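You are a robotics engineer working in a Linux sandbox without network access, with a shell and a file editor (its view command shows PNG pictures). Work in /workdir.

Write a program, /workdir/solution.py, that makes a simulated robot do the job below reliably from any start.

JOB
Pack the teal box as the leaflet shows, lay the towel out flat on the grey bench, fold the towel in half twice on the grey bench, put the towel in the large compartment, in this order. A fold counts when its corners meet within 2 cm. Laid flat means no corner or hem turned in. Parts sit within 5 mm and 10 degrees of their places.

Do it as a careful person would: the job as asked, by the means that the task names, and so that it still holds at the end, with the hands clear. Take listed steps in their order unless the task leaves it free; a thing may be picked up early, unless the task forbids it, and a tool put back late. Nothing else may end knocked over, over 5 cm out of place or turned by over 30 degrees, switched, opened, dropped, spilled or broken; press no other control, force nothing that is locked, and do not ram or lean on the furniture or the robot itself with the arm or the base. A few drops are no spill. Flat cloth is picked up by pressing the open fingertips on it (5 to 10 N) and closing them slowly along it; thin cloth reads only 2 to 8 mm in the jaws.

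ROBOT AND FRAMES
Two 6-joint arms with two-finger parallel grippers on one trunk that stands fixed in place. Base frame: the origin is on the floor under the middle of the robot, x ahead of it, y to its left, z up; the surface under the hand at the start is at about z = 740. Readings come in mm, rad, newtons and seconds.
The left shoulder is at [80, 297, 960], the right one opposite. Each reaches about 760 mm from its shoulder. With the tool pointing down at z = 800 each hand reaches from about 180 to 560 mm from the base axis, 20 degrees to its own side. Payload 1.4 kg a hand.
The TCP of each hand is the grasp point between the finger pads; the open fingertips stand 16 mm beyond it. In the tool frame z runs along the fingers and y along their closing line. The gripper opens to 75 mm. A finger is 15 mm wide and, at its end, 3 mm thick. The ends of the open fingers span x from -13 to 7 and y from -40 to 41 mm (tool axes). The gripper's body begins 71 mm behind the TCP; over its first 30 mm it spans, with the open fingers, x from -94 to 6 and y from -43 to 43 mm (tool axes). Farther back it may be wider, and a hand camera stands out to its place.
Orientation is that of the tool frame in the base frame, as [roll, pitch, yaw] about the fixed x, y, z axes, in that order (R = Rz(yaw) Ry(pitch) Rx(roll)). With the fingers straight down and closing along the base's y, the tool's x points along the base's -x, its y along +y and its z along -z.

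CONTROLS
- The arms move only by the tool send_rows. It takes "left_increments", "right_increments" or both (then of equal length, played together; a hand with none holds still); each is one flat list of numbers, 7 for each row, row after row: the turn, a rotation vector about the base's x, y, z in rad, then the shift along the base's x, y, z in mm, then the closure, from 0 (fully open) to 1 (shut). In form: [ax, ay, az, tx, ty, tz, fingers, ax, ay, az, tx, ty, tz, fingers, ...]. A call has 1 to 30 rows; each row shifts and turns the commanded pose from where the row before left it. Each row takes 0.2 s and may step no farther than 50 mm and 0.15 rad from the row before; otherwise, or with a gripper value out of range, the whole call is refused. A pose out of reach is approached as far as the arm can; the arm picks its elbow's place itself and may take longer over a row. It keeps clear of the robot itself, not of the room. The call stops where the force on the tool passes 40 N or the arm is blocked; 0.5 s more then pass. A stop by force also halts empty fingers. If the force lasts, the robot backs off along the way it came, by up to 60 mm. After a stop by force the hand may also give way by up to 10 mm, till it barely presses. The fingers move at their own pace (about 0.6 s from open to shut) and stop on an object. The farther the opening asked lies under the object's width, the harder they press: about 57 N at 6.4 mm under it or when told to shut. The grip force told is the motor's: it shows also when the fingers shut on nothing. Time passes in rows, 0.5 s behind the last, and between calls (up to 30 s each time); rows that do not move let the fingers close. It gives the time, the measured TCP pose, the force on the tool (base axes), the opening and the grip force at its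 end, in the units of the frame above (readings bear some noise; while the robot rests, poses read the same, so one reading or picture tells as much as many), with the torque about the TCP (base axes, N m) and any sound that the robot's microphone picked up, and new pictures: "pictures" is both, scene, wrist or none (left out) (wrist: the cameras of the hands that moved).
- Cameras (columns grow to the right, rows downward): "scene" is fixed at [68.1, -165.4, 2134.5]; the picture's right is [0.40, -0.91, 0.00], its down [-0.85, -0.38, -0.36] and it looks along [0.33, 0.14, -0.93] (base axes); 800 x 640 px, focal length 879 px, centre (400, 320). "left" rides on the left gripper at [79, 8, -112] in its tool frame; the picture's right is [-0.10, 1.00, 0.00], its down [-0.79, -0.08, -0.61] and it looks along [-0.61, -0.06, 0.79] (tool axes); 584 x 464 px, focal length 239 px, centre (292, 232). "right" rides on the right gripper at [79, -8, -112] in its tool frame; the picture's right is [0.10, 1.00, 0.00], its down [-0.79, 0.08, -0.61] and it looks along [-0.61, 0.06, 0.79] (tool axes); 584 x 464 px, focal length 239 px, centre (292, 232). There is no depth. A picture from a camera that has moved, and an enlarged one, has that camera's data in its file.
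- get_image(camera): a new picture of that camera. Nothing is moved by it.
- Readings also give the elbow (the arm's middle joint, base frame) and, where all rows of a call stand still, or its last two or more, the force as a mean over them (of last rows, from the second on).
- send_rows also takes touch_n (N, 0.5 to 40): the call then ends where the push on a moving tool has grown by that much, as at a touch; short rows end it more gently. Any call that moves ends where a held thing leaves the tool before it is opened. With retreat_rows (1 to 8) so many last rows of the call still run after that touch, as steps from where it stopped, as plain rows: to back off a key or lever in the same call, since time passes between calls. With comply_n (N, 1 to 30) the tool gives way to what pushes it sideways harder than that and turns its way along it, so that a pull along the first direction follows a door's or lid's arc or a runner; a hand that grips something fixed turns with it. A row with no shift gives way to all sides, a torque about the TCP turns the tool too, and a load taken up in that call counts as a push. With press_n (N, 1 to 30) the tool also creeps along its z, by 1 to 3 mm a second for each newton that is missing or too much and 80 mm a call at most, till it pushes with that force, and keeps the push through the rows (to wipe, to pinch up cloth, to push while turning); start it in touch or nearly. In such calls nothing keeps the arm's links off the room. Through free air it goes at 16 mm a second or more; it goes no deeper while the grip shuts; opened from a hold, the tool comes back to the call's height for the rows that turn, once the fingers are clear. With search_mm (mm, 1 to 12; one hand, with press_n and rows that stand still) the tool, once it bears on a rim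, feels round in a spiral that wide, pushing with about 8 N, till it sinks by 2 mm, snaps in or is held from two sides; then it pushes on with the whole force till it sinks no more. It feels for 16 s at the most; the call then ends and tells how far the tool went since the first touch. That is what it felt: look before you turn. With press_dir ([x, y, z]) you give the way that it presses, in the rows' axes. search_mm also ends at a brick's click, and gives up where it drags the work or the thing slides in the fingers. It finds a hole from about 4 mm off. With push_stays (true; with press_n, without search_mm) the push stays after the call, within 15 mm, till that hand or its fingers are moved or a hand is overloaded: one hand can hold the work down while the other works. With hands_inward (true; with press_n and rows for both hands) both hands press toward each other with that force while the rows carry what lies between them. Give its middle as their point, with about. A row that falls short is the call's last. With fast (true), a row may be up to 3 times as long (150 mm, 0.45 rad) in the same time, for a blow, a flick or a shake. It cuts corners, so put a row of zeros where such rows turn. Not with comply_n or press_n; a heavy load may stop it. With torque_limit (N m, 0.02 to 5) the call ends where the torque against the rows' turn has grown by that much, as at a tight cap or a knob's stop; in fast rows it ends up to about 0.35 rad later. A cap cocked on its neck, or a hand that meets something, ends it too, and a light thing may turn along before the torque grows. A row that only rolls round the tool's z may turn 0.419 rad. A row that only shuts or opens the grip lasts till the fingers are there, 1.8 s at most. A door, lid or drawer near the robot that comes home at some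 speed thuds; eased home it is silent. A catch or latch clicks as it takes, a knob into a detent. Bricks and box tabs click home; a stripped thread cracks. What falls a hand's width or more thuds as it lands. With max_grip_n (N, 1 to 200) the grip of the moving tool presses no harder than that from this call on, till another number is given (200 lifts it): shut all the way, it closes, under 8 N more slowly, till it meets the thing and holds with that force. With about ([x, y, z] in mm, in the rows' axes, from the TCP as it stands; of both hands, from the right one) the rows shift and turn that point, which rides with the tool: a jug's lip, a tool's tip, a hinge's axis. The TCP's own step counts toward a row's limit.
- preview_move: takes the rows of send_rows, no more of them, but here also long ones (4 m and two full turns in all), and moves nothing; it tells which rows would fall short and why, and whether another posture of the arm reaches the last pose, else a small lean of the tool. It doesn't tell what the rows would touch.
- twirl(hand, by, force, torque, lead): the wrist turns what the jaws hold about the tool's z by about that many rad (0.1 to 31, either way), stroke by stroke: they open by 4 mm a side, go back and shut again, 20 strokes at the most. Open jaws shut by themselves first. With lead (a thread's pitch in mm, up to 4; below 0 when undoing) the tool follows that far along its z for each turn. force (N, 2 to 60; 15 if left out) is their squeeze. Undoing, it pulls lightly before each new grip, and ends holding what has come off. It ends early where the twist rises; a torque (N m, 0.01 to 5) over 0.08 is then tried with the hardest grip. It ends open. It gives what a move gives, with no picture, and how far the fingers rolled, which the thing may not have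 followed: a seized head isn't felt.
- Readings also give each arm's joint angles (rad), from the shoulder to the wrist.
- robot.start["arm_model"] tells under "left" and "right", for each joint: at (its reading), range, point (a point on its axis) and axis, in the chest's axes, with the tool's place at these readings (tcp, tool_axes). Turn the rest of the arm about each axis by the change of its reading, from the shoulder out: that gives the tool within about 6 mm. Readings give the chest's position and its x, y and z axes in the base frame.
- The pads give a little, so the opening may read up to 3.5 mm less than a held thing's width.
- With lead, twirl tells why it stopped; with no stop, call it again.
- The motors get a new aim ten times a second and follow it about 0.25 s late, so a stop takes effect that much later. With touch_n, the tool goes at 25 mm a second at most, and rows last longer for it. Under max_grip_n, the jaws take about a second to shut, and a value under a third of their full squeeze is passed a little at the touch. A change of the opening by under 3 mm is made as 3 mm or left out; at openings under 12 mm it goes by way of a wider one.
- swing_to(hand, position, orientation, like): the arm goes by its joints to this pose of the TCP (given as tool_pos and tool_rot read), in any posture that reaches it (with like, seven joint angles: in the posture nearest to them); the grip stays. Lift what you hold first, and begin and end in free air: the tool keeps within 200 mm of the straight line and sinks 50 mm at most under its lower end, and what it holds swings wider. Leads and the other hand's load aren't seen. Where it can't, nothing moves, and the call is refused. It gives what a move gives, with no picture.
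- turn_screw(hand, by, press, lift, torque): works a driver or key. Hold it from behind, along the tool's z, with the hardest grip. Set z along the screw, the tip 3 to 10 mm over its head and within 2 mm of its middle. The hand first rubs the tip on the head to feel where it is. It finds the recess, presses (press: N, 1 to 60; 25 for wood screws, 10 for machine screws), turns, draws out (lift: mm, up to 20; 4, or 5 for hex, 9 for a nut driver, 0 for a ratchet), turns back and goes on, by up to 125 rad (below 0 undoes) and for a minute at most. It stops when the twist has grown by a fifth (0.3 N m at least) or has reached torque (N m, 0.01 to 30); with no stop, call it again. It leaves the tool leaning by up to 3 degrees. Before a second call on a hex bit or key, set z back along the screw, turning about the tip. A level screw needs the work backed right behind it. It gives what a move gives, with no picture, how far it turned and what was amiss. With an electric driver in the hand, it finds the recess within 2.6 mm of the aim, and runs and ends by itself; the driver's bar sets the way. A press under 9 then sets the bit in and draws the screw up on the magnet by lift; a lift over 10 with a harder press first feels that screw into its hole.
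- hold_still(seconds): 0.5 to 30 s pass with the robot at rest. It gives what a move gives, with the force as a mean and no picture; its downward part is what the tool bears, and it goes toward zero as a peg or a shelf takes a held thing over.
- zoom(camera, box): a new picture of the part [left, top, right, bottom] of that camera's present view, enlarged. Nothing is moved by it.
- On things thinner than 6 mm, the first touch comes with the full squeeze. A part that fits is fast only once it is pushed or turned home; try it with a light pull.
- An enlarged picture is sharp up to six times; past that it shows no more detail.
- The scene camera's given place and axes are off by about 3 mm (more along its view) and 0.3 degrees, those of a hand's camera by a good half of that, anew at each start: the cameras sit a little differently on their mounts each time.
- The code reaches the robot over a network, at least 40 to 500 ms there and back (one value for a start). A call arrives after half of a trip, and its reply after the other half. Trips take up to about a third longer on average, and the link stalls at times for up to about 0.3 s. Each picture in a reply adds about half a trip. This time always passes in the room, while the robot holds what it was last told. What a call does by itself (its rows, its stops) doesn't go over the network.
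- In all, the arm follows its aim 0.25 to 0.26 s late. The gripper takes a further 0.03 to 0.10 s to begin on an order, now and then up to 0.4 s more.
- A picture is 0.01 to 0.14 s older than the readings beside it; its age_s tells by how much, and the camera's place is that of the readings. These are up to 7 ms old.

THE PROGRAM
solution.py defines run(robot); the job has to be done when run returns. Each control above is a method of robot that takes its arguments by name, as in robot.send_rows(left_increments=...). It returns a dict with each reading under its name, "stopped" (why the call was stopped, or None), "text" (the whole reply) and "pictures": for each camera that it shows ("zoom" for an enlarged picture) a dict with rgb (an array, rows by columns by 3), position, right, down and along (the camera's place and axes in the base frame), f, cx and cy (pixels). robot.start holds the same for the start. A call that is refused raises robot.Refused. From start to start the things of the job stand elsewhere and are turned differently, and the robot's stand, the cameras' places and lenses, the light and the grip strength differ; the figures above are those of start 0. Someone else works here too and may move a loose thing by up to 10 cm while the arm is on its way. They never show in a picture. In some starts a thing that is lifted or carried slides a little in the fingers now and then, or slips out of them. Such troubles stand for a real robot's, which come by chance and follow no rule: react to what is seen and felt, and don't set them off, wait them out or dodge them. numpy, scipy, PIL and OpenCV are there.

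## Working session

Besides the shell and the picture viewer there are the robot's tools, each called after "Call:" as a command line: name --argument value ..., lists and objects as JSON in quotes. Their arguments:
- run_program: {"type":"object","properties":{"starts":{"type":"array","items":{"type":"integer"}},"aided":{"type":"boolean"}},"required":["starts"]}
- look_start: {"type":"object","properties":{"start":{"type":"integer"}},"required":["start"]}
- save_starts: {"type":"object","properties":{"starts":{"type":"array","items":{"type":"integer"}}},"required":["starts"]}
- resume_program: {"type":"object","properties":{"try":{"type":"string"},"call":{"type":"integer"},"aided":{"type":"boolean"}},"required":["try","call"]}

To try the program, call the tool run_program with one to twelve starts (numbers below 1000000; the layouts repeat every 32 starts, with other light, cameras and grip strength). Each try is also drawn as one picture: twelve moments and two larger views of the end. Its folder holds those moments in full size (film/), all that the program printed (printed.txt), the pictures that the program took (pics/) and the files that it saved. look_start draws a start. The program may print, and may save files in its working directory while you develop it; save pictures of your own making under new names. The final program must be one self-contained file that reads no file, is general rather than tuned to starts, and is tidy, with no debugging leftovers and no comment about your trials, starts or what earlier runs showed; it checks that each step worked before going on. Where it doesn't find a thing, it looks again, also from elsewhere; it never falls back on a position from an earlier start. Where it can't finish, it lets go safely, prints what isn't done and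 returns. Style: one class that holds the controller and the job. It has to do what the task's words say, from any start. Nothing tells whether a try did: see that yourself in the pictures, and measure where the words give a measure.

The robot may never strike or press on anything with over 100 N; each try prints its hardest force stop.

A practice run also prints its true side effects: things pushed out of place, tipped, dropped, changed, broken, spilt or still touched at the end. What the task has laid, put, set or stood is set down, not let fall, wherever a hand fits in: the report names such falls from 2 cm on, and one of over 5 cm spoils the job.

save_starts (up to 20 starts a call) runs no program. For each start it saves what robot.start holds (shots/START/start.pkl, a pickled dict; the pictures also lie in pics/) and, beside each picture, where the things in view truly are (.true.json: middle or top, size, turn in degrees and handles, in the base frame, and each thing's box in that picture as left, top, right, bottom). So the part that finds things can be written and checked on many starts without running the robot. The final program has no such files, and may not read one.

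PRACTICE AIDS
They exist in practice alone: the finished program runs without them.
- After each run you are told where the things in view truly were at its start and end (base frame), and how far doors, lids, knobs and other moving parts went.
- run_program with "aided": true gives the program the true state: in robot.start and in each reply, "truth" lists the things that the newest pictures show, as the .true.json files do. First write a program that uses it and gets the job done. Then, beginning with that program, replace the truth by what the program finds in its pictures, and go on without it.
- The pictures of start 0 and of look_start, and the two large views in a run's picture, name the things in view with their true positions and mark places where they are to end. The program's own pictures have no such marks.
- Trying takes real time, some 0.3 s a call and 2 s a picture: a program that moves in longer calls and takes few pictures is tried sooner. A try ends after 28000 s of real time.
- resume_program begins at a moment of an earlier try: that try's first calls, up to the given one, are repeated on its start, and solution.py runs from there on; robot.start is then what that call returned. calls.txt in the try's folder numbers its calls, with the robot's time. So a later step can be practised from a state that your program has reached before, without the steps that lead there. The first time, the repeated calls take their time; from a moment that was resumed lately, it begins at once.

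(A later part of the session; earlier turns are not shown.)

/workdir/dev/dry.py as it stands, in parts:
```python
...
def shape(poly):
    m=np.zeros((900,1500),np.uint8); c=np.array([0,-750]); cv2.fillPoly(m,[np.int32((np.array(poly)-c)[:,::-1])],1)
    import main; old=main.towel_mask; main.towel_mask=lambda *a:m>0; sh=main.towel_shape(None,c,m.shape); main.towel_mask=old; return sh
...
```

```bash
cd /workdir; cat src/e_ctl.py; cat src/c_vis.py
```

```text
class Setback(Exception):
    """A step did not go as meant; the job looks at the bench again and goes on from there."""


class GiftPacker:
    def __init__(self, robot):
        self.robot, start = robot, robot.start
        self.things = {name: new_thing(name, name) for name in ('box', 'inlay')}
        self.things.update({name: new_thing(name, entry[0]) for name, entry in LEAFLET.items()})
        self.box, self.inlay = self.things['box'], self.things['inlay']
        self.scene, self.scene_lift = make_view(start['pictures']['scene']), 0.0
        self.cloth, self.ground = np.zeros((2, *MAP_SHAPE), bool)
        self.arms = {}
        for hand in HANDS:
            arm = measure_arm(start['arm_model'][hand], np.array(start['chest position']))
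            vars(arm).update(hand=hand, errors=np.zeros(12), doubt=np.diag(ARM_DOUBT ** 2),
                             residual=pose(), lag=FRICTION_LAG.copy(), opening=OPEN, held=None,
                             calibrated=False)
            self.arms[hand] = arm
        self.read(start)
        for hand, arm in self.arms.items():
            arm.command = arm.q
            view = make_view(start['pictures'][hand])
            arm.mount, arm.gains = np.linalg.inv(forward(arm, arm.q)) @ view.pose, view.gains
        self.site = self.obstacles = self.folds = self.last_grip = None
        self.tries, self.misses = collections.Counter(), 0
        self.truth = None  #dbg

    # ------------------------------------------------------------ moving

    def read(self, reply):
        self.reply = reply
        for hand, arm in self.arms.items():
            roll, pitch, yaw = reply[hand + '_tool_rot']
            turn = rotation(UP * yaw) @ rotation((0, pitch, 0)) @ rotation((roll, 0, 0))
            arm.q = inverse(arm, pose(reply[hand + '_tool_pos'], turn))
            arm.width = reply[hand + '_width']

    @staticmethod
    def modelled_tool(arm, errors):
        q = arm.q + errors[:6] - give(arm.command - arm.q)
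        return shifted(forward(arm, q), errors[6:9])

    def tool(self, arm):
        """Where the tool truly is."""
        return self.modelled_tool(arm, arm.errors) @ arm.residual

    def anchor(self, arm):
        """Make the commanded pose known again, by commanding the pose that is read."""
        arm.command = arm.q
        with contextlib.suppress(self.robot.Refused):
            self.read(self.robot.swing_to(
                hand=arm.hand, position=self.reply[arm.hand + '_tool_pos'],
                orientation=self.reply[arm.hand + '_tool_rot'],
                like=self.reply[arm.hand + '_joint angles']))

    @staticmethod
    def commands(arm, path):
        """Joint commands that run ahead of a path of true poses by what friction holds back."""
        q, commands = arm.q, []
        lead = np.clip(arm.command - q, -arm.lag - DEG, arm.lag + DEG)
        for wanted in joints_for(arm, np.array(path) @ np.linalg.inv(arm.residual)):
            step = wanted + give(lead) - q
            moving = np.abs(step) > STEADY
            loaded = lead * np.sign(step) > 0.5 * arm.lag
            far = np.minimum(np.abs(step) / (3 * DEG), 1)
            fresh = np.sign(step) * arm.lag * (0.85 + 0.15 * far)
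            lead = lead + moving * np.where(loaded, far, 1) * (fresh - lead)
            q = np.where(moving, wanted + give(lead), q)
            commands.append(within_limits(arm, q + lead))
        return commands

    def rows(self, commands, rest=0):
        """The increments for each hand that play these joint commands together."""
        count = max(len(steps) for steps in commands.values())
        rows = {hand: [] for hand in commands}
        for i in range(count + rest):
            pairs = {}
            for hand, steps in commands.items():
                arm = self.arms[hand]
                steps = [arm.command, *steps]
                pairs[hand] = [forward(arm, steps[min(k, len(steps) - 1)]) for k in (i, i + 1)]
            ways = {hand: gap(after, before) for hand, (before, after) in pairs.items()}
            parts = 1 + int(max(max(np.linalg.norm(way[:3]) / 0.148, np.linalg.norm(way[3:]) / 49.5)
                                for way in ways.values()))
            for hand, way in ways.items():
                rows[hand] += [[*way / parts, 1 - self.arms[hand].opening / OPEN]] * parts
        return {hand: np.array(listed) for hand, listed in rows.items()}

    def play(self, commands, rest, options):
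        """Send the joint commands; returns whether all of them were played."""
        rows = self.rows(commands, rest)
        for first in range(0, max(len(listed) for listed in rows.values()), 30):
            self.read(self.robot.send_rows(
                **{hand + '_increments': listed[first:first + 30].ravel().tolist()
                   for hand, listed in rows.items()}, **options))
            stopped = self.reply['stopped']
            if stopped or any('reach' in key for key in self.reply):
                self.note('halt', stopped, [v for k, v in self.reply.items() if 'reach' in k])  #dbg
                for hand in commands:
                    self.anchor(self.arms[hand])
                if stopped:
                    raise Setback(f'the arm was stopped: {stopped}')
                return False
        return True

    def drive(self, commands, rest=0, **options):
        """Play joint commands; where the arm falls a little short of one, go on with the next."""
        before = {hand: self.arms[hand].q for hand in commands}
        for _ in range(5):
            if self.play(commands, rest, options):
                break
            away = {hand: [np.linalg.norm(forward(self.arms[hand], q)[:3, 3]
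                                          - forward(self.arms[hand], self.arms[hand].q)[:3, 3])
                           for q in steps] for hand, steps in commands.items()}
            if all(distances[-1] < 15 for distances in away.values()):
                return
            commands = {hand: steps[min(np.argmin(away[hand]) + 2, len(steps) - 1):]
                        for hand, steps in commands.items()}
        else:
            raise Setback('the arm does not reach that far')
        for hand, steps in commands.items():
            arm = self.arms[hand]
            last = steps[-1] - (steps[-3] if len(steps) > 2 else before[hand])
            arm.command = steps[-1]
            lead = (arm.command - arm.q) * np.sign(last)
            sound = (np.abs(last) > DEG) & (np.abs(arm.q - before[hand]) > 3 * DEG) & (rest > 0)
            arm.lag += 0.15 * sound * np.clip(lead - arm.lag, -0.4 * DEG, 0.4 * DEG)

    def move(self, paths, rest=1, **options):
        """Take the tools along paths of true poses, given by hand."""
        self.drive({hand: self.commands(self.arms[hand], path) for hand, path in paths.items()},
                   rest, **options)

    def set_fingers(self, openings, rest=0, **options):
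        for hand, opening in openings.items():
            self.arms[hand].opening = float(np.clip(opening, 0, OPEN))
        self.drive({hand: [self.arms[hand].command] for hand in openings}, rest, **options)

    def glide(self, arm, target, step=12.0):
        self.move({arm.hand: line(self.tool(arm), target, step)})

    def approach(self, arm, target, tolerance, point=(0, 0, 0), back=12 * UP, tries=4):
        """Come down until a point that rides with the tool is right over its place.

        Friction makes the tool miss alike each time, so it comes again, aiming off by that much.
        Returns this offset.
        """
        offset = np.zeros(3)
        for attempt in range(tries):
            if attempt:
                self.move({arm.hand: line(self.tool(arm), shifted(target, offset + back), 8)}, 0)
            self.glide(arm, shifted(target, offset), 6)
            error = transform(target, point) - transform(self.tool(arm), point)
            self.note('approach', error)  #dbg
            offset = offset + 0.6 * error
            if np.linalg.norm(error * (1, 1, 0.4)) < tolerance:
                break
        return offset

    def route(self, arm, target, start=None):
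        """A path to the target that rises first, crosses above the things and then comes down."""
        start = self.tool(arm) if start is None else start
        ends = [shifted(end, UP * max(TRAVEL_HEIGHT - end[2, 3], 0)) for end in (start, target)]
        a, b = joints_for(arm, ends)
        path, last = line(start, ends[0], 25), ends[0]
        for share in np.linspace(0, 1, 120)[1:-1]:
            tool = shifted(forward(arm, a + share * (b - a) + arm.errors[:6]), arm.errors[6:9])
            tool[2, 3] = max(tool[2, 3], TRAVEL_HEIGHT)
            tool[0, 3] = min(tool[0, 3], max(ends[0][0, 3], ends[1][0, 3], 450))
            if len(line(last, tool, 36, 0.105)) > 1:
                path.append(last := tool)
        return path + [ends[1]] + line(ends[1], target, 20)

    def travel(self, targets):
        for hand in targets:
            self.arms[hand].residual = pose()
        self.move({hand: self.route(self.arms[hand], target) for hand, target in targets.items()})
        for hand, target in targets.items():
            arm = self.arms[hand]
            if np.abs(arm.command - arm.q).max() > 3.5 * DEG:
                self.note('DESYNC', hand, (arm.command - arm.q) / DEG)  #dbg
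                self.anchor(arm)
                self.glide(arm, target)

    def park(self, hands=HANDS):
        """Swing the arms out to the sides, clear of the scene camera's view of the work."""
        targets = {}
        for hand in hands:
            arm = self.arms[hand]
            yaw = np.sign(arm.base[1]) * 75 * DEG
            spot = transform(level_pose(*arm.base[:2], 0, yaw), (300, 0, 960))
            if np.linalg.norm(self.tool(arm)[:3, 3] - spot) > 60:
                targets[hand] = tool_pose(spot, yaw, 10 * DEG)
        if targets:
            self.travel(targets)
        for hand in targets:
            self.anchor(self.arms[hand])

    def feasible(self, arm, path):
        """Whether the robot itself finds every pose of the path in reach."""
        poses = [forward(arm, within_limits(arm, q)) for q in [arm.command, *joints_for(arm, path)]]
        rows = [value for before, after in zip(poses, poses[1:])
                for value in (*gap(after, before), 1 - arm.opening / OPEN)]
        reply = self.robot.preview_move(**{arm.hand + '_increments': [float(v) for v in rows]})
        self.note('preview', reply['text'][:400])  #dbg
        return 'fall short' not in reply['text']

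    def note(self, *words):  #dbg
        with open('log.txt', 'a') as f:  #dbg
            print(f"{self.reply['t']:.0f}", *[np.round(w, 2) if isinstance(w, (np.ndarray, float, np.floating)) or (isinstance(w, list) and w and isinstance(w[0], float)) else w for w in words], file=f)  #dbg


# ---------------------------------------------------------------- pictures

def white_balance(rgb):
    """Gains that turn the picture's prevailing greys into a neutral mid grey."""
    pixels = rgb[::3, ::3].reshape(-1, 3).astype(float)
    pixels = pixels[(pixels.min(1) > 0.6 * np.median(pixels)) & (pixels.max(1) < 250)] + 1
    tints = np.log(pixels / pixels.mean(1, keepdims=True))
    tint = np.median(tints, 0)
    for _ in range(3):
        distance = np.linalg.norm(tints - tint, axis=1)
        tint = np.median(tints[distance <= np.percentile(distance, 50)], 0)
    return 115 / np.median(pixels.mean(1)) / np.exp(tint)


def make_view(picture, gains=None):
    gains = white_balance(picture['rgb']) if gains is None else gains
    u, _, vt = np.linalg.svd(np.array([picture['right'], picture['down'], picture['along']]).T)
    image = cv2.GaussianBlur((picture['rgb'] * gains).astype(np.float32), (0, 0), 0.7)
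    return Record(image=image, gains=gains, pose=pose(picture['position'], u @ vt), channels={},
                  focal=picture['f'], centre=np.array([picture['cx'], picture['cy']]) - 0.5,
                  size=np.array(image.shape[1::-1]), riders=[])


def ride(view, blocks):
    """Note blocks that move with the camera and hide a part of its picture."""
    view.riders += [(np.linalg.inv(view.pose) @ frame, *rest) for frame, *rest in blocks]


def project(view, points):
    local = (points - view.pose[:3, 3]) @ view.pose[:3, :3]
    return view.centre + view.focal * local[..., :2] / np.maximum(local[..., 2:], 1.0)


def cast(view, pixels, z):
    """Where the rays through these pixels meet the level z."""
    slopes = (np.asarray(pixels, float) - view.centre) / view.focal
    rays = np.concatenate([slopes, np.ones_like(slopes[..., :1])], -1) @ view.pose[:3, :3].T
    return view.pose[:3, 3] + rays * (z - view.pose[2, 3]) / rays[..., 2:]


def sample(image, pixels, border=cv2.BORDER_REPLICATE):
    pixels = pixels.astype(np.float32)
    return cv2.remap(image, pixels[..., 0], pixels[..., 1], cv2.INTER_LINEAR, borderMode=border)


def top_view(view, image, corner, shape, cell, z):
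    """The image as seen from straight above at level z; rows run along x, columns along y."""
    rows, columns = np.indices(shape)
    points = np.stack([corner[0] + rows * cell, corner[1] + columns * cell, np.full(shape, z)], -1)
    return sample(image, project(view, points), cv2.BORDER_CONSTANT)


def tints(image):
    logs = np.log(np.maximum(image, 0) + 4)
    return logs[..., [0, 2]] - logs[..., [1]]


def likeness(view, colour):
    """From 0 to 1, how well each pixel matches the colour, whatever its shade."""
    if 'tints' not in view.channels:
        view.channels['tints'] = tints(view.image)
    tint = view.channels['tints']
    if colour == 'white':
        light = view.image.mean(2)
        around = np.minimum(cv2.blur(light, (int(view.focal / 15) | 1,) * 2), 115)
        return (np.clip(2 - np.linalg.norm(tint, axis=2) / 0.06, 0, 1)
                * np.clip((light / around - 1) / 0.25, 0, 1))
    wanted = np.array(COLOURS[colour], np.float32)
    depth = np.linalg.norm(wanted)
    share = tint @ wanted / depth ** 2
    off = np.abs(tint @ (wanted[::-1] * np.float32([1, -1]))) / depth
    return (np.clip((share - 0.35) / 0.25, 0, 1) * np.clip((1.7 - share) / 0.3, 0, 1)
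            * np.clip(2 - off / (0.025 + 0.08 * depth), 0, 1))


def contrast(view, colour):
    """A linear mix of the picture's channels in which the colour stands out from grey."""
    if colour not in view.channels:
        if colour == 'white':
            mix = np.full(3, 0.17)
        else:
            mix = np.exp(np.insert(COLOURS[colour], 1, 0))
            mix = unit(mix - mix.mean()) * (2.0 if colour == 'cream' else 1.3)
            mix -= 0.15 * (colour in ('red', 'green', 'blue', 'purple'))
        view.channels[colour] = view.image @ mix.astype(np.float32)
    return view.channels[colour]


def find_steps(image, pixels, normals, reach):
    """Offset and height of the best rise of the image along each normal."""
    offsets = np.arange(-reach - 1.5, reach + 1.6, 0.5)
    tangents = normals[:, ::-1] * (-1, 1)
    profile = sum(sample(image, (pixels + k * tangents)[:, None]
                         + offsets[None, :, None] * normals[:, None]) for k in (-1.5, 0, 1.5)) / 3
    rise, offsets = profile[:, 4:] - profile[:, :-4], offsets[2:-2]
    best = np.argmax(rise * np.exp(-0.5 * (offsets / reach) ** 2), 1).clip(1, len(offsets) - 2)
    before, peak, after = (rise[np.arange(len(best)), best + k] for k in (-1, 0, 1))
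    between = np.clip(0.5 * (before - after) / np.minimum(before - 2 * peak + after, -1e-6), -1, 1)
    return offsets[best] + 0.5 * between, peak


def edge_errors(view, thing, blocks, reach):
    """For the thing's edge points in sight: offset in pixels, weight, and slopes.

    The slopes are those against a nudge and against the bloom of each group of edges.
    """
    eye, axes = view.pose[:3, 3], view.pose[:3, :3]
    blocks = [*blocks, plate_block(), *((view.pose @ frame, *rest) for frame, *rest in view.riders)]
    found = [np.zeros((0, 10))]
    for bloom, (points, directions, colour) in zip(np.eye(2), outlines(thing, view)):
        pixels, depths = project(view, points), (points - eye) @ axes[:, 2]
        seen = (depths > 20) & (pixels > 3).all(1) & (pixels < view.size - 4).all(1)
        seen &= ~hidden(points, eye, blocks)
        if thing.kind == 'inlay':
            # Just behind the bright divider, its edge would be taken for that of a recess.
            seen &= ~hidden(points + 6 * unit((eye - points) * (1, 1, 0)), eye, blocks)
        if not seen.any():
            continue
        points, pixels, depths = points[seen], pixels[seen], depths[seen]
        normals = unit(project(view, points + directions[seen]) - pixels)[:, ::-1] * (1, -1)
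        offsets, heights = find_steps(contrast(view, colour), pixels, normals, reach)
        slopes = np.c_[normals * view.focal, -(normals * (pixels - view.centre)).sum(1)]
        slopes = slopes / depths[:, None] @ axes.T
        found.append(np.c_[offsets, np.clip((heights - 1.5) / 3, 0, 1),
                           np.cross(points - thing.pose[:3, 3], slopes), slopes,
                           np.tile(bloom, (len(points), 1))])
    found = np.vstack(found)
    return found[:, 0], found[:, 1], found[:, 2:]


def spread(tilt, yaw, shift, height):
    """Covariance of a pose, from its standard deviations in degrees and mm."""
    return np.diag([tilt * DEG, tilt * DEG, yaw * DEG, shift, shift, height]) ** 2


BLOOM = 0.4
EXACT, SHOVED = spread(0.003, 0.003, 0.01, 0.01), spread(0.01, 1.0, 3.5, 0.01)
JUST_GRIPPED, CARRIED = spread(0.5, 1.5, 1.5, 0.3), spread(0.5, 0.7, 0.35, 2.5)


def register(view, things, spreads, camera_spread=EXACT, blocks=(), reach=10, tries=1):
    """Fit the camera's pose and the things' poses to the edges in the picture.

    Seated parts move with the inlay, and the seated inlay moves with the box.
    Returns the camera's step and covariance, the things' new poses, and for each thing how many
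    edge points should be in sight and which share of them is where the fit puts it.
    """
    size = 6 + 8 * len(things)
    covariance, links = np.eye(size) * BLOOM ** 2, np.eye(size)
    slots = [np.arange(6 + 8 * i, 14 + 8 * i) for i in range(len(things))]
    covariance[:6, :6] = camera_spread
    kinds = {thing.kind: i for i, thing in enumerate(things)}
    for thing, slot, block in zip(things, slots, spreads):
        covariance[np.ix_(slot[:6], slot[:6])] = block
        holder = kinds.get('box' if thing.kind == 'inlay' else 'inlay')
        if thing.seated and holder is not None:
            frame = things[holder].pose
            inside = np.linalg.inv(frame) @ thing.pose
            links[slot[:6]] += (jacobian(lambda step: nudged(frame, step) @ inside, np.zeros(6))
                                @ links[slots[holder][:6]])
    covariance = links @ covariance @ links.T
    prior, scatter = np.linalg.inv(covariance), np.linalg.cholesky(covariance)
    random, best = np.random.default_rng(0), None
    for attempt in range(tries):
        x = scatter @ random.standard_normal(size) * (attempt > 0)
        for radius in np.geomspace(reach, 2, 7):
            moved = Record(**{**vars(view), 'pose': nudged(view.pose, x[:6])})
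            bodies = [new_thing(thing.name, thing.kind, nudged(thing.pose, x[slot[:6]]))
                      for thing, slot in zip(things, slots)]
            errors = []
            for body, slot in zip(bodies, slots):
                others = [b for other in bodies if other is not body for b in solid_blocks(other)]
                offsets, weights, slopes = edge_errors(moved, body, others + list(blocks), radius)
                rows, shifts = np.zeros((len(offsets), size)), slopes[:, 3:6]
                lever = body.pose[:3, 3] - moved.pose[:3, 3]
                rows[:, slot] = slopes
                rows[:, :6] = -np.c_[slopes[:, :3] + np.cross(lever, shifts), shifts]
                errors.append((offsets - slopes[:, 6:] @ x[slot[6:]], weights, rows))
            offsets, weights, rows = (np.concatenate(part) for part in zip(*errors))
            step = np.zeros(size)
            for _ in range(4):
                trust = 0.4 * weights / (1 + ((offsets - rows @ step) / (radius / 3)) ** 2)
                information = prior + rows.T @ (rows * trust[:, None])
                step = np.linalg.solve(information, rows.T @ (trust * offsets) - prior @ x)
            x = x + step
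        hits = np.array([(w * (np.abs(o - r @ step) < 1.2)).sum() for o, w, r in errors])
        counts = np.array([len(o) for o, _, _ in errors])
        score = hits.sum() - 0.3 * counts.sum() - x @ prior @ x
        if best is None or score > best.score:
            best = Record(score=score, step=x[:6], covariance=np.linalg.inv(information)[:6, :6],
                          poses=[nudged(t.pose, x[slot[:6]]) for t, slot in zip(things, slots)],
                          counts=counts, shares=hits / np.maximum(counts, 1))
    return best


def match_outline(top, corner, cell, draw, yaws):
    """Score, place and yaw at which the pattern that draw(frame) makes best fits a top view."""
    best = (-1.0, None, None)
    for yaw in yaws:
        pattern = draw(level_pose(0, 0, 0, yaw))
        scores = cv2.matchTemplate(top, pattern, cv2.TM_CCOEFF) / (pattern.var() * pattern.size)
        cells = np.array(np.unravel_index(np.argmax(scores), scores.shape))
        if scores.max() > best[0]:
            best = (scores.max(), corner + (cells + np.array(pattern.shape) // 2) * cell, yaw)
    return best


def paint(layers, frame, cell):
    """A top view of polygons with grey values, just large enough to hold the first."""
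    half = (np.abs(transform(frame, layers[0][0])[:, :2]).max(0) / cell).astype(int) + 1
    canvas = np.zeros(2 * half + 1, np.float32)
    for polygon, value in layers:
        cells = transform(frame, polygon)[:, :2] / cell + half
        cv2.fillConvexPoly(canvas, np.int32(cells[:, ::-1] * 16), value, shift=4)
    return canvas


def detect_box(view):
    corner, cell, (length, width, height) = np.array([60.0, -250.0]), 3.0, BOX_SIZE
    top = top_view(view, likeness(view, 'teal'), corner, (260, 320), cell, BENCH + height)
    layers = [(rectangle(0, 0, length + 2 * grow, width + 2 * grow, 0), value)
              for grow, value in ((14, 0.0), (4, 1.0), (-7, 0.0))]
    score, place, yaw = match_outline(top, corner, cell, lambda frame: paint(layers, frame, cell),
                                      np.arange(-40, 41, 4) * DEG)
    return score, level_pose(*place, BENCH, yaw)


def detect_inlay(view, level):
    corner, cell, (length, width, height) = np.array([100.0, -450.0]), 2.5, SIZES['inlay']
    top = np.log(top_view(view, view.image.mean(2), corner, (310, 460), cell, level + height) + 30)
    top = np.clip((top - cv2.GaussianBlur(top, (0, 0), 12)) / 0.15, -1, 1)
    layers = [(rectangle(0, 0, length + 8, width + 8, 0), 0.0),
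              (rectangle(0, 0, length - 2, width - 2, 0), 1.0)]
    layers += [(rectangle(x, y, *(np.array(HOLE_SIZES[kind]) - 2), 0), -1.0)
               for kind, x, y in LEAFLET.values()]
    score, place, yaw = match_outline(top, corner, cell, lambda frame: paint(layers, frame, cell),
                                      np.arange(0, 360, 5) * DEG)
    return score, level_pose(*place, level + height / 2, yaw)


def resting_poses(kind):
    """The ways a part can rest, as poses over a point of the surface; upright ones first."""
    x, y, z = np.array(SIZES[kind]) / 2
    on_side = pose((0, 0, x), rotation((0, np.pi / 2, 0)))
    if kind == 'bottle':
        ways = [(pose((0, 0, z)), [0]), (on_side, range(0, 360, 15))]
    else:
        on_end = pose((0, 0, y), rotation((np.pi / 2, 0, 0)))
        ways = [(way, range(0, 180, 15)) for way in (pose((0, 0, z)), on_side, on_end)]
    return [level_pose(0, 0, 0, yaw * DEG) @ way for way, yaws in ways for yaw in yaws]


def part_pattern(view, kind, frame, radius):
    """Masks of a part's body, its cap or band and its surroundings, centred on its middle."""
    def fill(points, value):
        pixels = project(view, transform(frame, points)) - project(view, frame[:3, 3]) + radius
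        cv2.fillConvexPoly(labels, cv2.convexHull(np.int32(pixels * 16)), value, shift=4)

    labels = np.zeros((2 * radius + 1,) * 2, np.uint8)
    eye = transform(np.linalg.inv(frame), view.pose[:3, 3])
    if kind == 'bottle':
        layers = [(body_points(kind), 1), (cap_points(), 2)]
        layers = layers if eye[2] > 0 else layers[::-1]
    else:
        x, _, z = np.array(SIZES[kind]) / 2
        layers = [(body_points(kind), 1),
                  (block_corners((np.sign(eye[0]) * x, 0, 0), (0, BAND, z - 1)), 2),
                  (block_corners((0, 0, np.sign(eye[2]) * z), (x - 1, BAND, 0)), 2)]
    for points, value in layers:
        fill(points, value)
    border = cv2.dilate(labels, np.ones((radius // 6 * 2 + 1,) * 2, np.uint8)) > 0
    masks = [labels == 1, labels == 2, border & (labels == 0)]
    return [mask.astype(np.float32) / max(mask.sum(), 1) for mask in masks]


def detect_part(view, thing, support):
    """Score and pose of the best match of a bottle or soap; support(x, y) is the level there."""
    body = likeness(view, thing.name)
    mark = likeness(view, 'white' if thing.kind == 'bottle' else 'gold')
    solid = cv2.morphologyEx(np.uint8(body > 0.5), cv2.MORPH_OPEN, np.ones((3, 3), np.uint8))
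    count, _, stats, centres = cv2.connectedComponentsWithStats(
        cv2.dilate(solid, np.ones((7, 7), np.uint8)))
    best = (0.0, None)
    for i in 1 + np.argsort(-stats[1:, 4])[:12]:
        spot = cast(view, centres[i], BENCH + 25)
        level = support(*spot[:2])
        if level is None:
            continue
        radius = int(46 * view.focal / np.linalg.norm(spot - view.pose[:3, 3]))
        low = np.maximum(stats[i, :2] - radius, 0)
        window = np.s_[low[1]:stats[i, 1] + stats[i, 3] + radius,
                       low[0]:stats[i, 0] + stats[i, 2] + radius]
        for way in resting_poses(thing.kind):
            masks = part_pattern(view, thing.kind, shifted(way, (*spot[:2], level)), radius)
            inside, marked, around = (
                cv2.filter2D(image[window], -1, mask, borderType=cv2.BORDER_CONSTANT)
                for image, mask in zip((body, mark, body), masks))
            if thing.kind == 'bottle':
                scores = (inside - around) * (0.75 + 0.25 * marked)
            else:
                scores = (inside - 0.7 * around) * (0.3 + 0.7 * marked)
            scores -= 0.1 * (way[2, 2] < 0.5)
            if scores.max() > best[0]:
                pixel = np.unravel_index(np.argmax(scores), scores.shape)[::-1] + low
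                best = (scores.max(), pose(cast(view, pixel, level + way[2, 3]), way[:3, :3]))
    return best


def cloth_map(view, colour, things):
    """Where on the map of the bench cloth of this colour lies."""
    seen = top_view(view, likeness(view, colour), MAP_CORNER, MAP_SHAPE, MAP_CELL, BENCH + 15)
    _, labels, stats, _ = cv2.connectedComponentsWithStats(np.uint8(seen > 0.3))
    return (labels > 0) & (stats[labels, 4] * MAP_CELL ** 2 > 6000)
```

```bash
cd /workdir; cat > dev/sheet2.py <<'EOF'
import sys, glob, os, cv2, numpy as np, json
run, kind, lo, hi, out = sys.argv[1], sys.argv[2], int(sys.argv[3]), int(sys.argv[4]), sys.argv[5]
cols = int(sys.argv[6]) if len(sys.argv) > 6 else 6
fs = sorted((int(os.path.basename(f).split('_')[0]), f) for k in kind.split(',') for f in glob.glob(f'{run}/pics/*_{k}.png'))
fs = [(n, f) for n, f in fs if lo <= n <= hi]
w = 1600 // cols; h = w * 4 // 5
tiles = []
for n, f in fs:
    im = cv2.imread(f)
    s = min(w / im.shape[1], h / im.shape[0])
    im = cv2.resize(im, None, fx=s, fy=s, interpolation=cv2.INTER_AREA)
    if 'left' in f or 'right' in f: im = im[::-1, ::-1]
    t = np.zeros((h, w, 3), np.uint8); t[:im.shape[0], :im.shape[1]] = cv2.convertScaleAbs(im, alpha=1.25)[:h, :w]
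    cv2.putText(t, os.path.basename(f)[:-4], (2, 16), 0, .55, (0, 255, 255), 2)
    tiles.append(t)
while len(tiles) % cols: tiles.append(np.zeros((h, w, 3), np.uint8))
cv2.imwrite(out, np.vstack([np.hstack(tiles[i:i + cols]) for i in range(0, len(tiles), cols)]))
print(len(fs))
EOF
ls runs/066_start80/pics | grep png | sed 's/.png//' | sort -n | sed -n '95,150p' | tr '\n' ' '; echo; cat runs/066_start80/pics/1010_zoom.json; for s in 72 67 42 62 69; do echo "== $s"; uniq -c runs/066_start$s/printed.txt; done
```

```text
355_left 357_left 361_left 364_left 366_left 370_left 372_left 383_left 386_left 389_zoom 390_zoom 391_zoom 393_right 405_zoom 407_right 421_zoom 424_left 437_zoom 440_left 441_right 456_zoom 458_left 459_right 479_zoom 480_scene 482_right 495_zoom 496_scene 499_right 506_zoom 507_scene 510_right 520_zoom 521_scene 533_zoom 534_scene 537_right 547_zoom 548_scene 551_right 561_zoom 562_scene 565_right 572_zoom 573_scene 585_zoom 586_scene 589_right 599_zoom 600_scene 603_right 613_zoom 614_scene 617_right 627_zoom 628_scene 
{"position": [268.5, 62.7, 1865.9], "right": [-0.2788, -0.9604, 0.0], "down": [-0.9462, 0.2747, -0.171], "along": [0.1642, -0.0477, -0.9853], "f": 962.5, "cx": 398.6, "cy": 355.9, "age_s": 0.085}== 72
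      1 the red is not where it was
      3 the red does not go into its place
      1 the left hand does not reach the towel there
      1 the fingers did not catch the towel
      1 the left hand does not reach the towel there
      2 the fingers did not catch the towel
      1 the left hand does not reach the towel there
      1 the fingers did not catch the towel
      1 the left hand does not get to the towel
      2 the fingers did not catch the towel
      1 the left hand does not reach the towel there
      1 the fingers did not catch the towel
      1 the arm was stopped: stopped in row 27 (left hand): the arm was blocked; the commanded pose is now the measured one
      1 the fingers did not catch the towel
      1 the left hand does not reach the towel there
      2 the fingers did not catch the towel
      1 the arm was stopped: stopped in row 30 (left hand): the arm was blocked; the commanded pose is now the measured one
      2 the fingers did not catch the towel
      1 the left hand does not reach the towel there
      1 Not done: folding and stowing the towel, the last check of the box (the towel does not lie folded in the box).
== 67
      1 the right hand does not get to the towel
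      3 the fingers did not catch the towel
      2 the corners of the second fold do not meet
      1 the arm was stopped: stopped in row 7 (right hand): the held thing left the tool; the commanded pose is now the measured one
      1 the corners of the second fold do not meet
      1 the fingers did not catch the towel
      1 the fingers caught two layers
      1 the fingers did not catch the towel
      1 the arm was stopped: stopped in row 11 (right hand): the arm was blocked; the commanded pose is now the measured one
      1 the arm was stopped: stopped in row 28 (right hand): the arm was blocked; the commanded pose is now the measured one
      2 the fingers did not catch the towel
      1 the fingers caught two layers
      1 Not done: folding and stowing the towel, the last check of the box (the towel does not lie folded in the box).
== 42
      2 the purple is not where it was
     13 the towel is not where it was
      1 the fingers caught two layers
      4 the towel is not where it was
      1 the arm was stopped: stopped in row 22 (left hand): the held thing left the tool; the commanded pose is now the measured one
      3 the towel is not where it was
      1 the fingers caught two layers
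      1 the corners of the second fold do not meet
      5 the towel is not where it was
      1 Done: the box is packed and the folded towel lies in it.
== 62
      2 the fingers caught two layers
      1 the arm does not reach that far
      2 the fingers caught two layers
      1 the corners of the second fold do not meet
      2 the arm does not reach that far
      1 Done: the box is packed and the folded towel lies in it.
== 69
      1 the arm was stopped: stopped in row 6 (left hand): the held thing left the tool; the commanded pose is now the measured one
      1 the corners of the second fold do not meet
      2 the fingers caught two layers
      2 the fingers did not catch the towel
      1 Done: the box is packed and the folded towel lies in it.
```

```bash
cd /workdir; python3 dev/sheet2.py runs/066_start80 zoom,left,right,scene 391 496 /tmp/a.png 5; python3 dev/sheet2.py runs/066_start72 zoom 380 2500 /tmp/b.png 8;  python3 dev/sheet2.py runs/066_start67 zoom 380 3500 /tmp/c.png 10
```

```text
17
79
89
```

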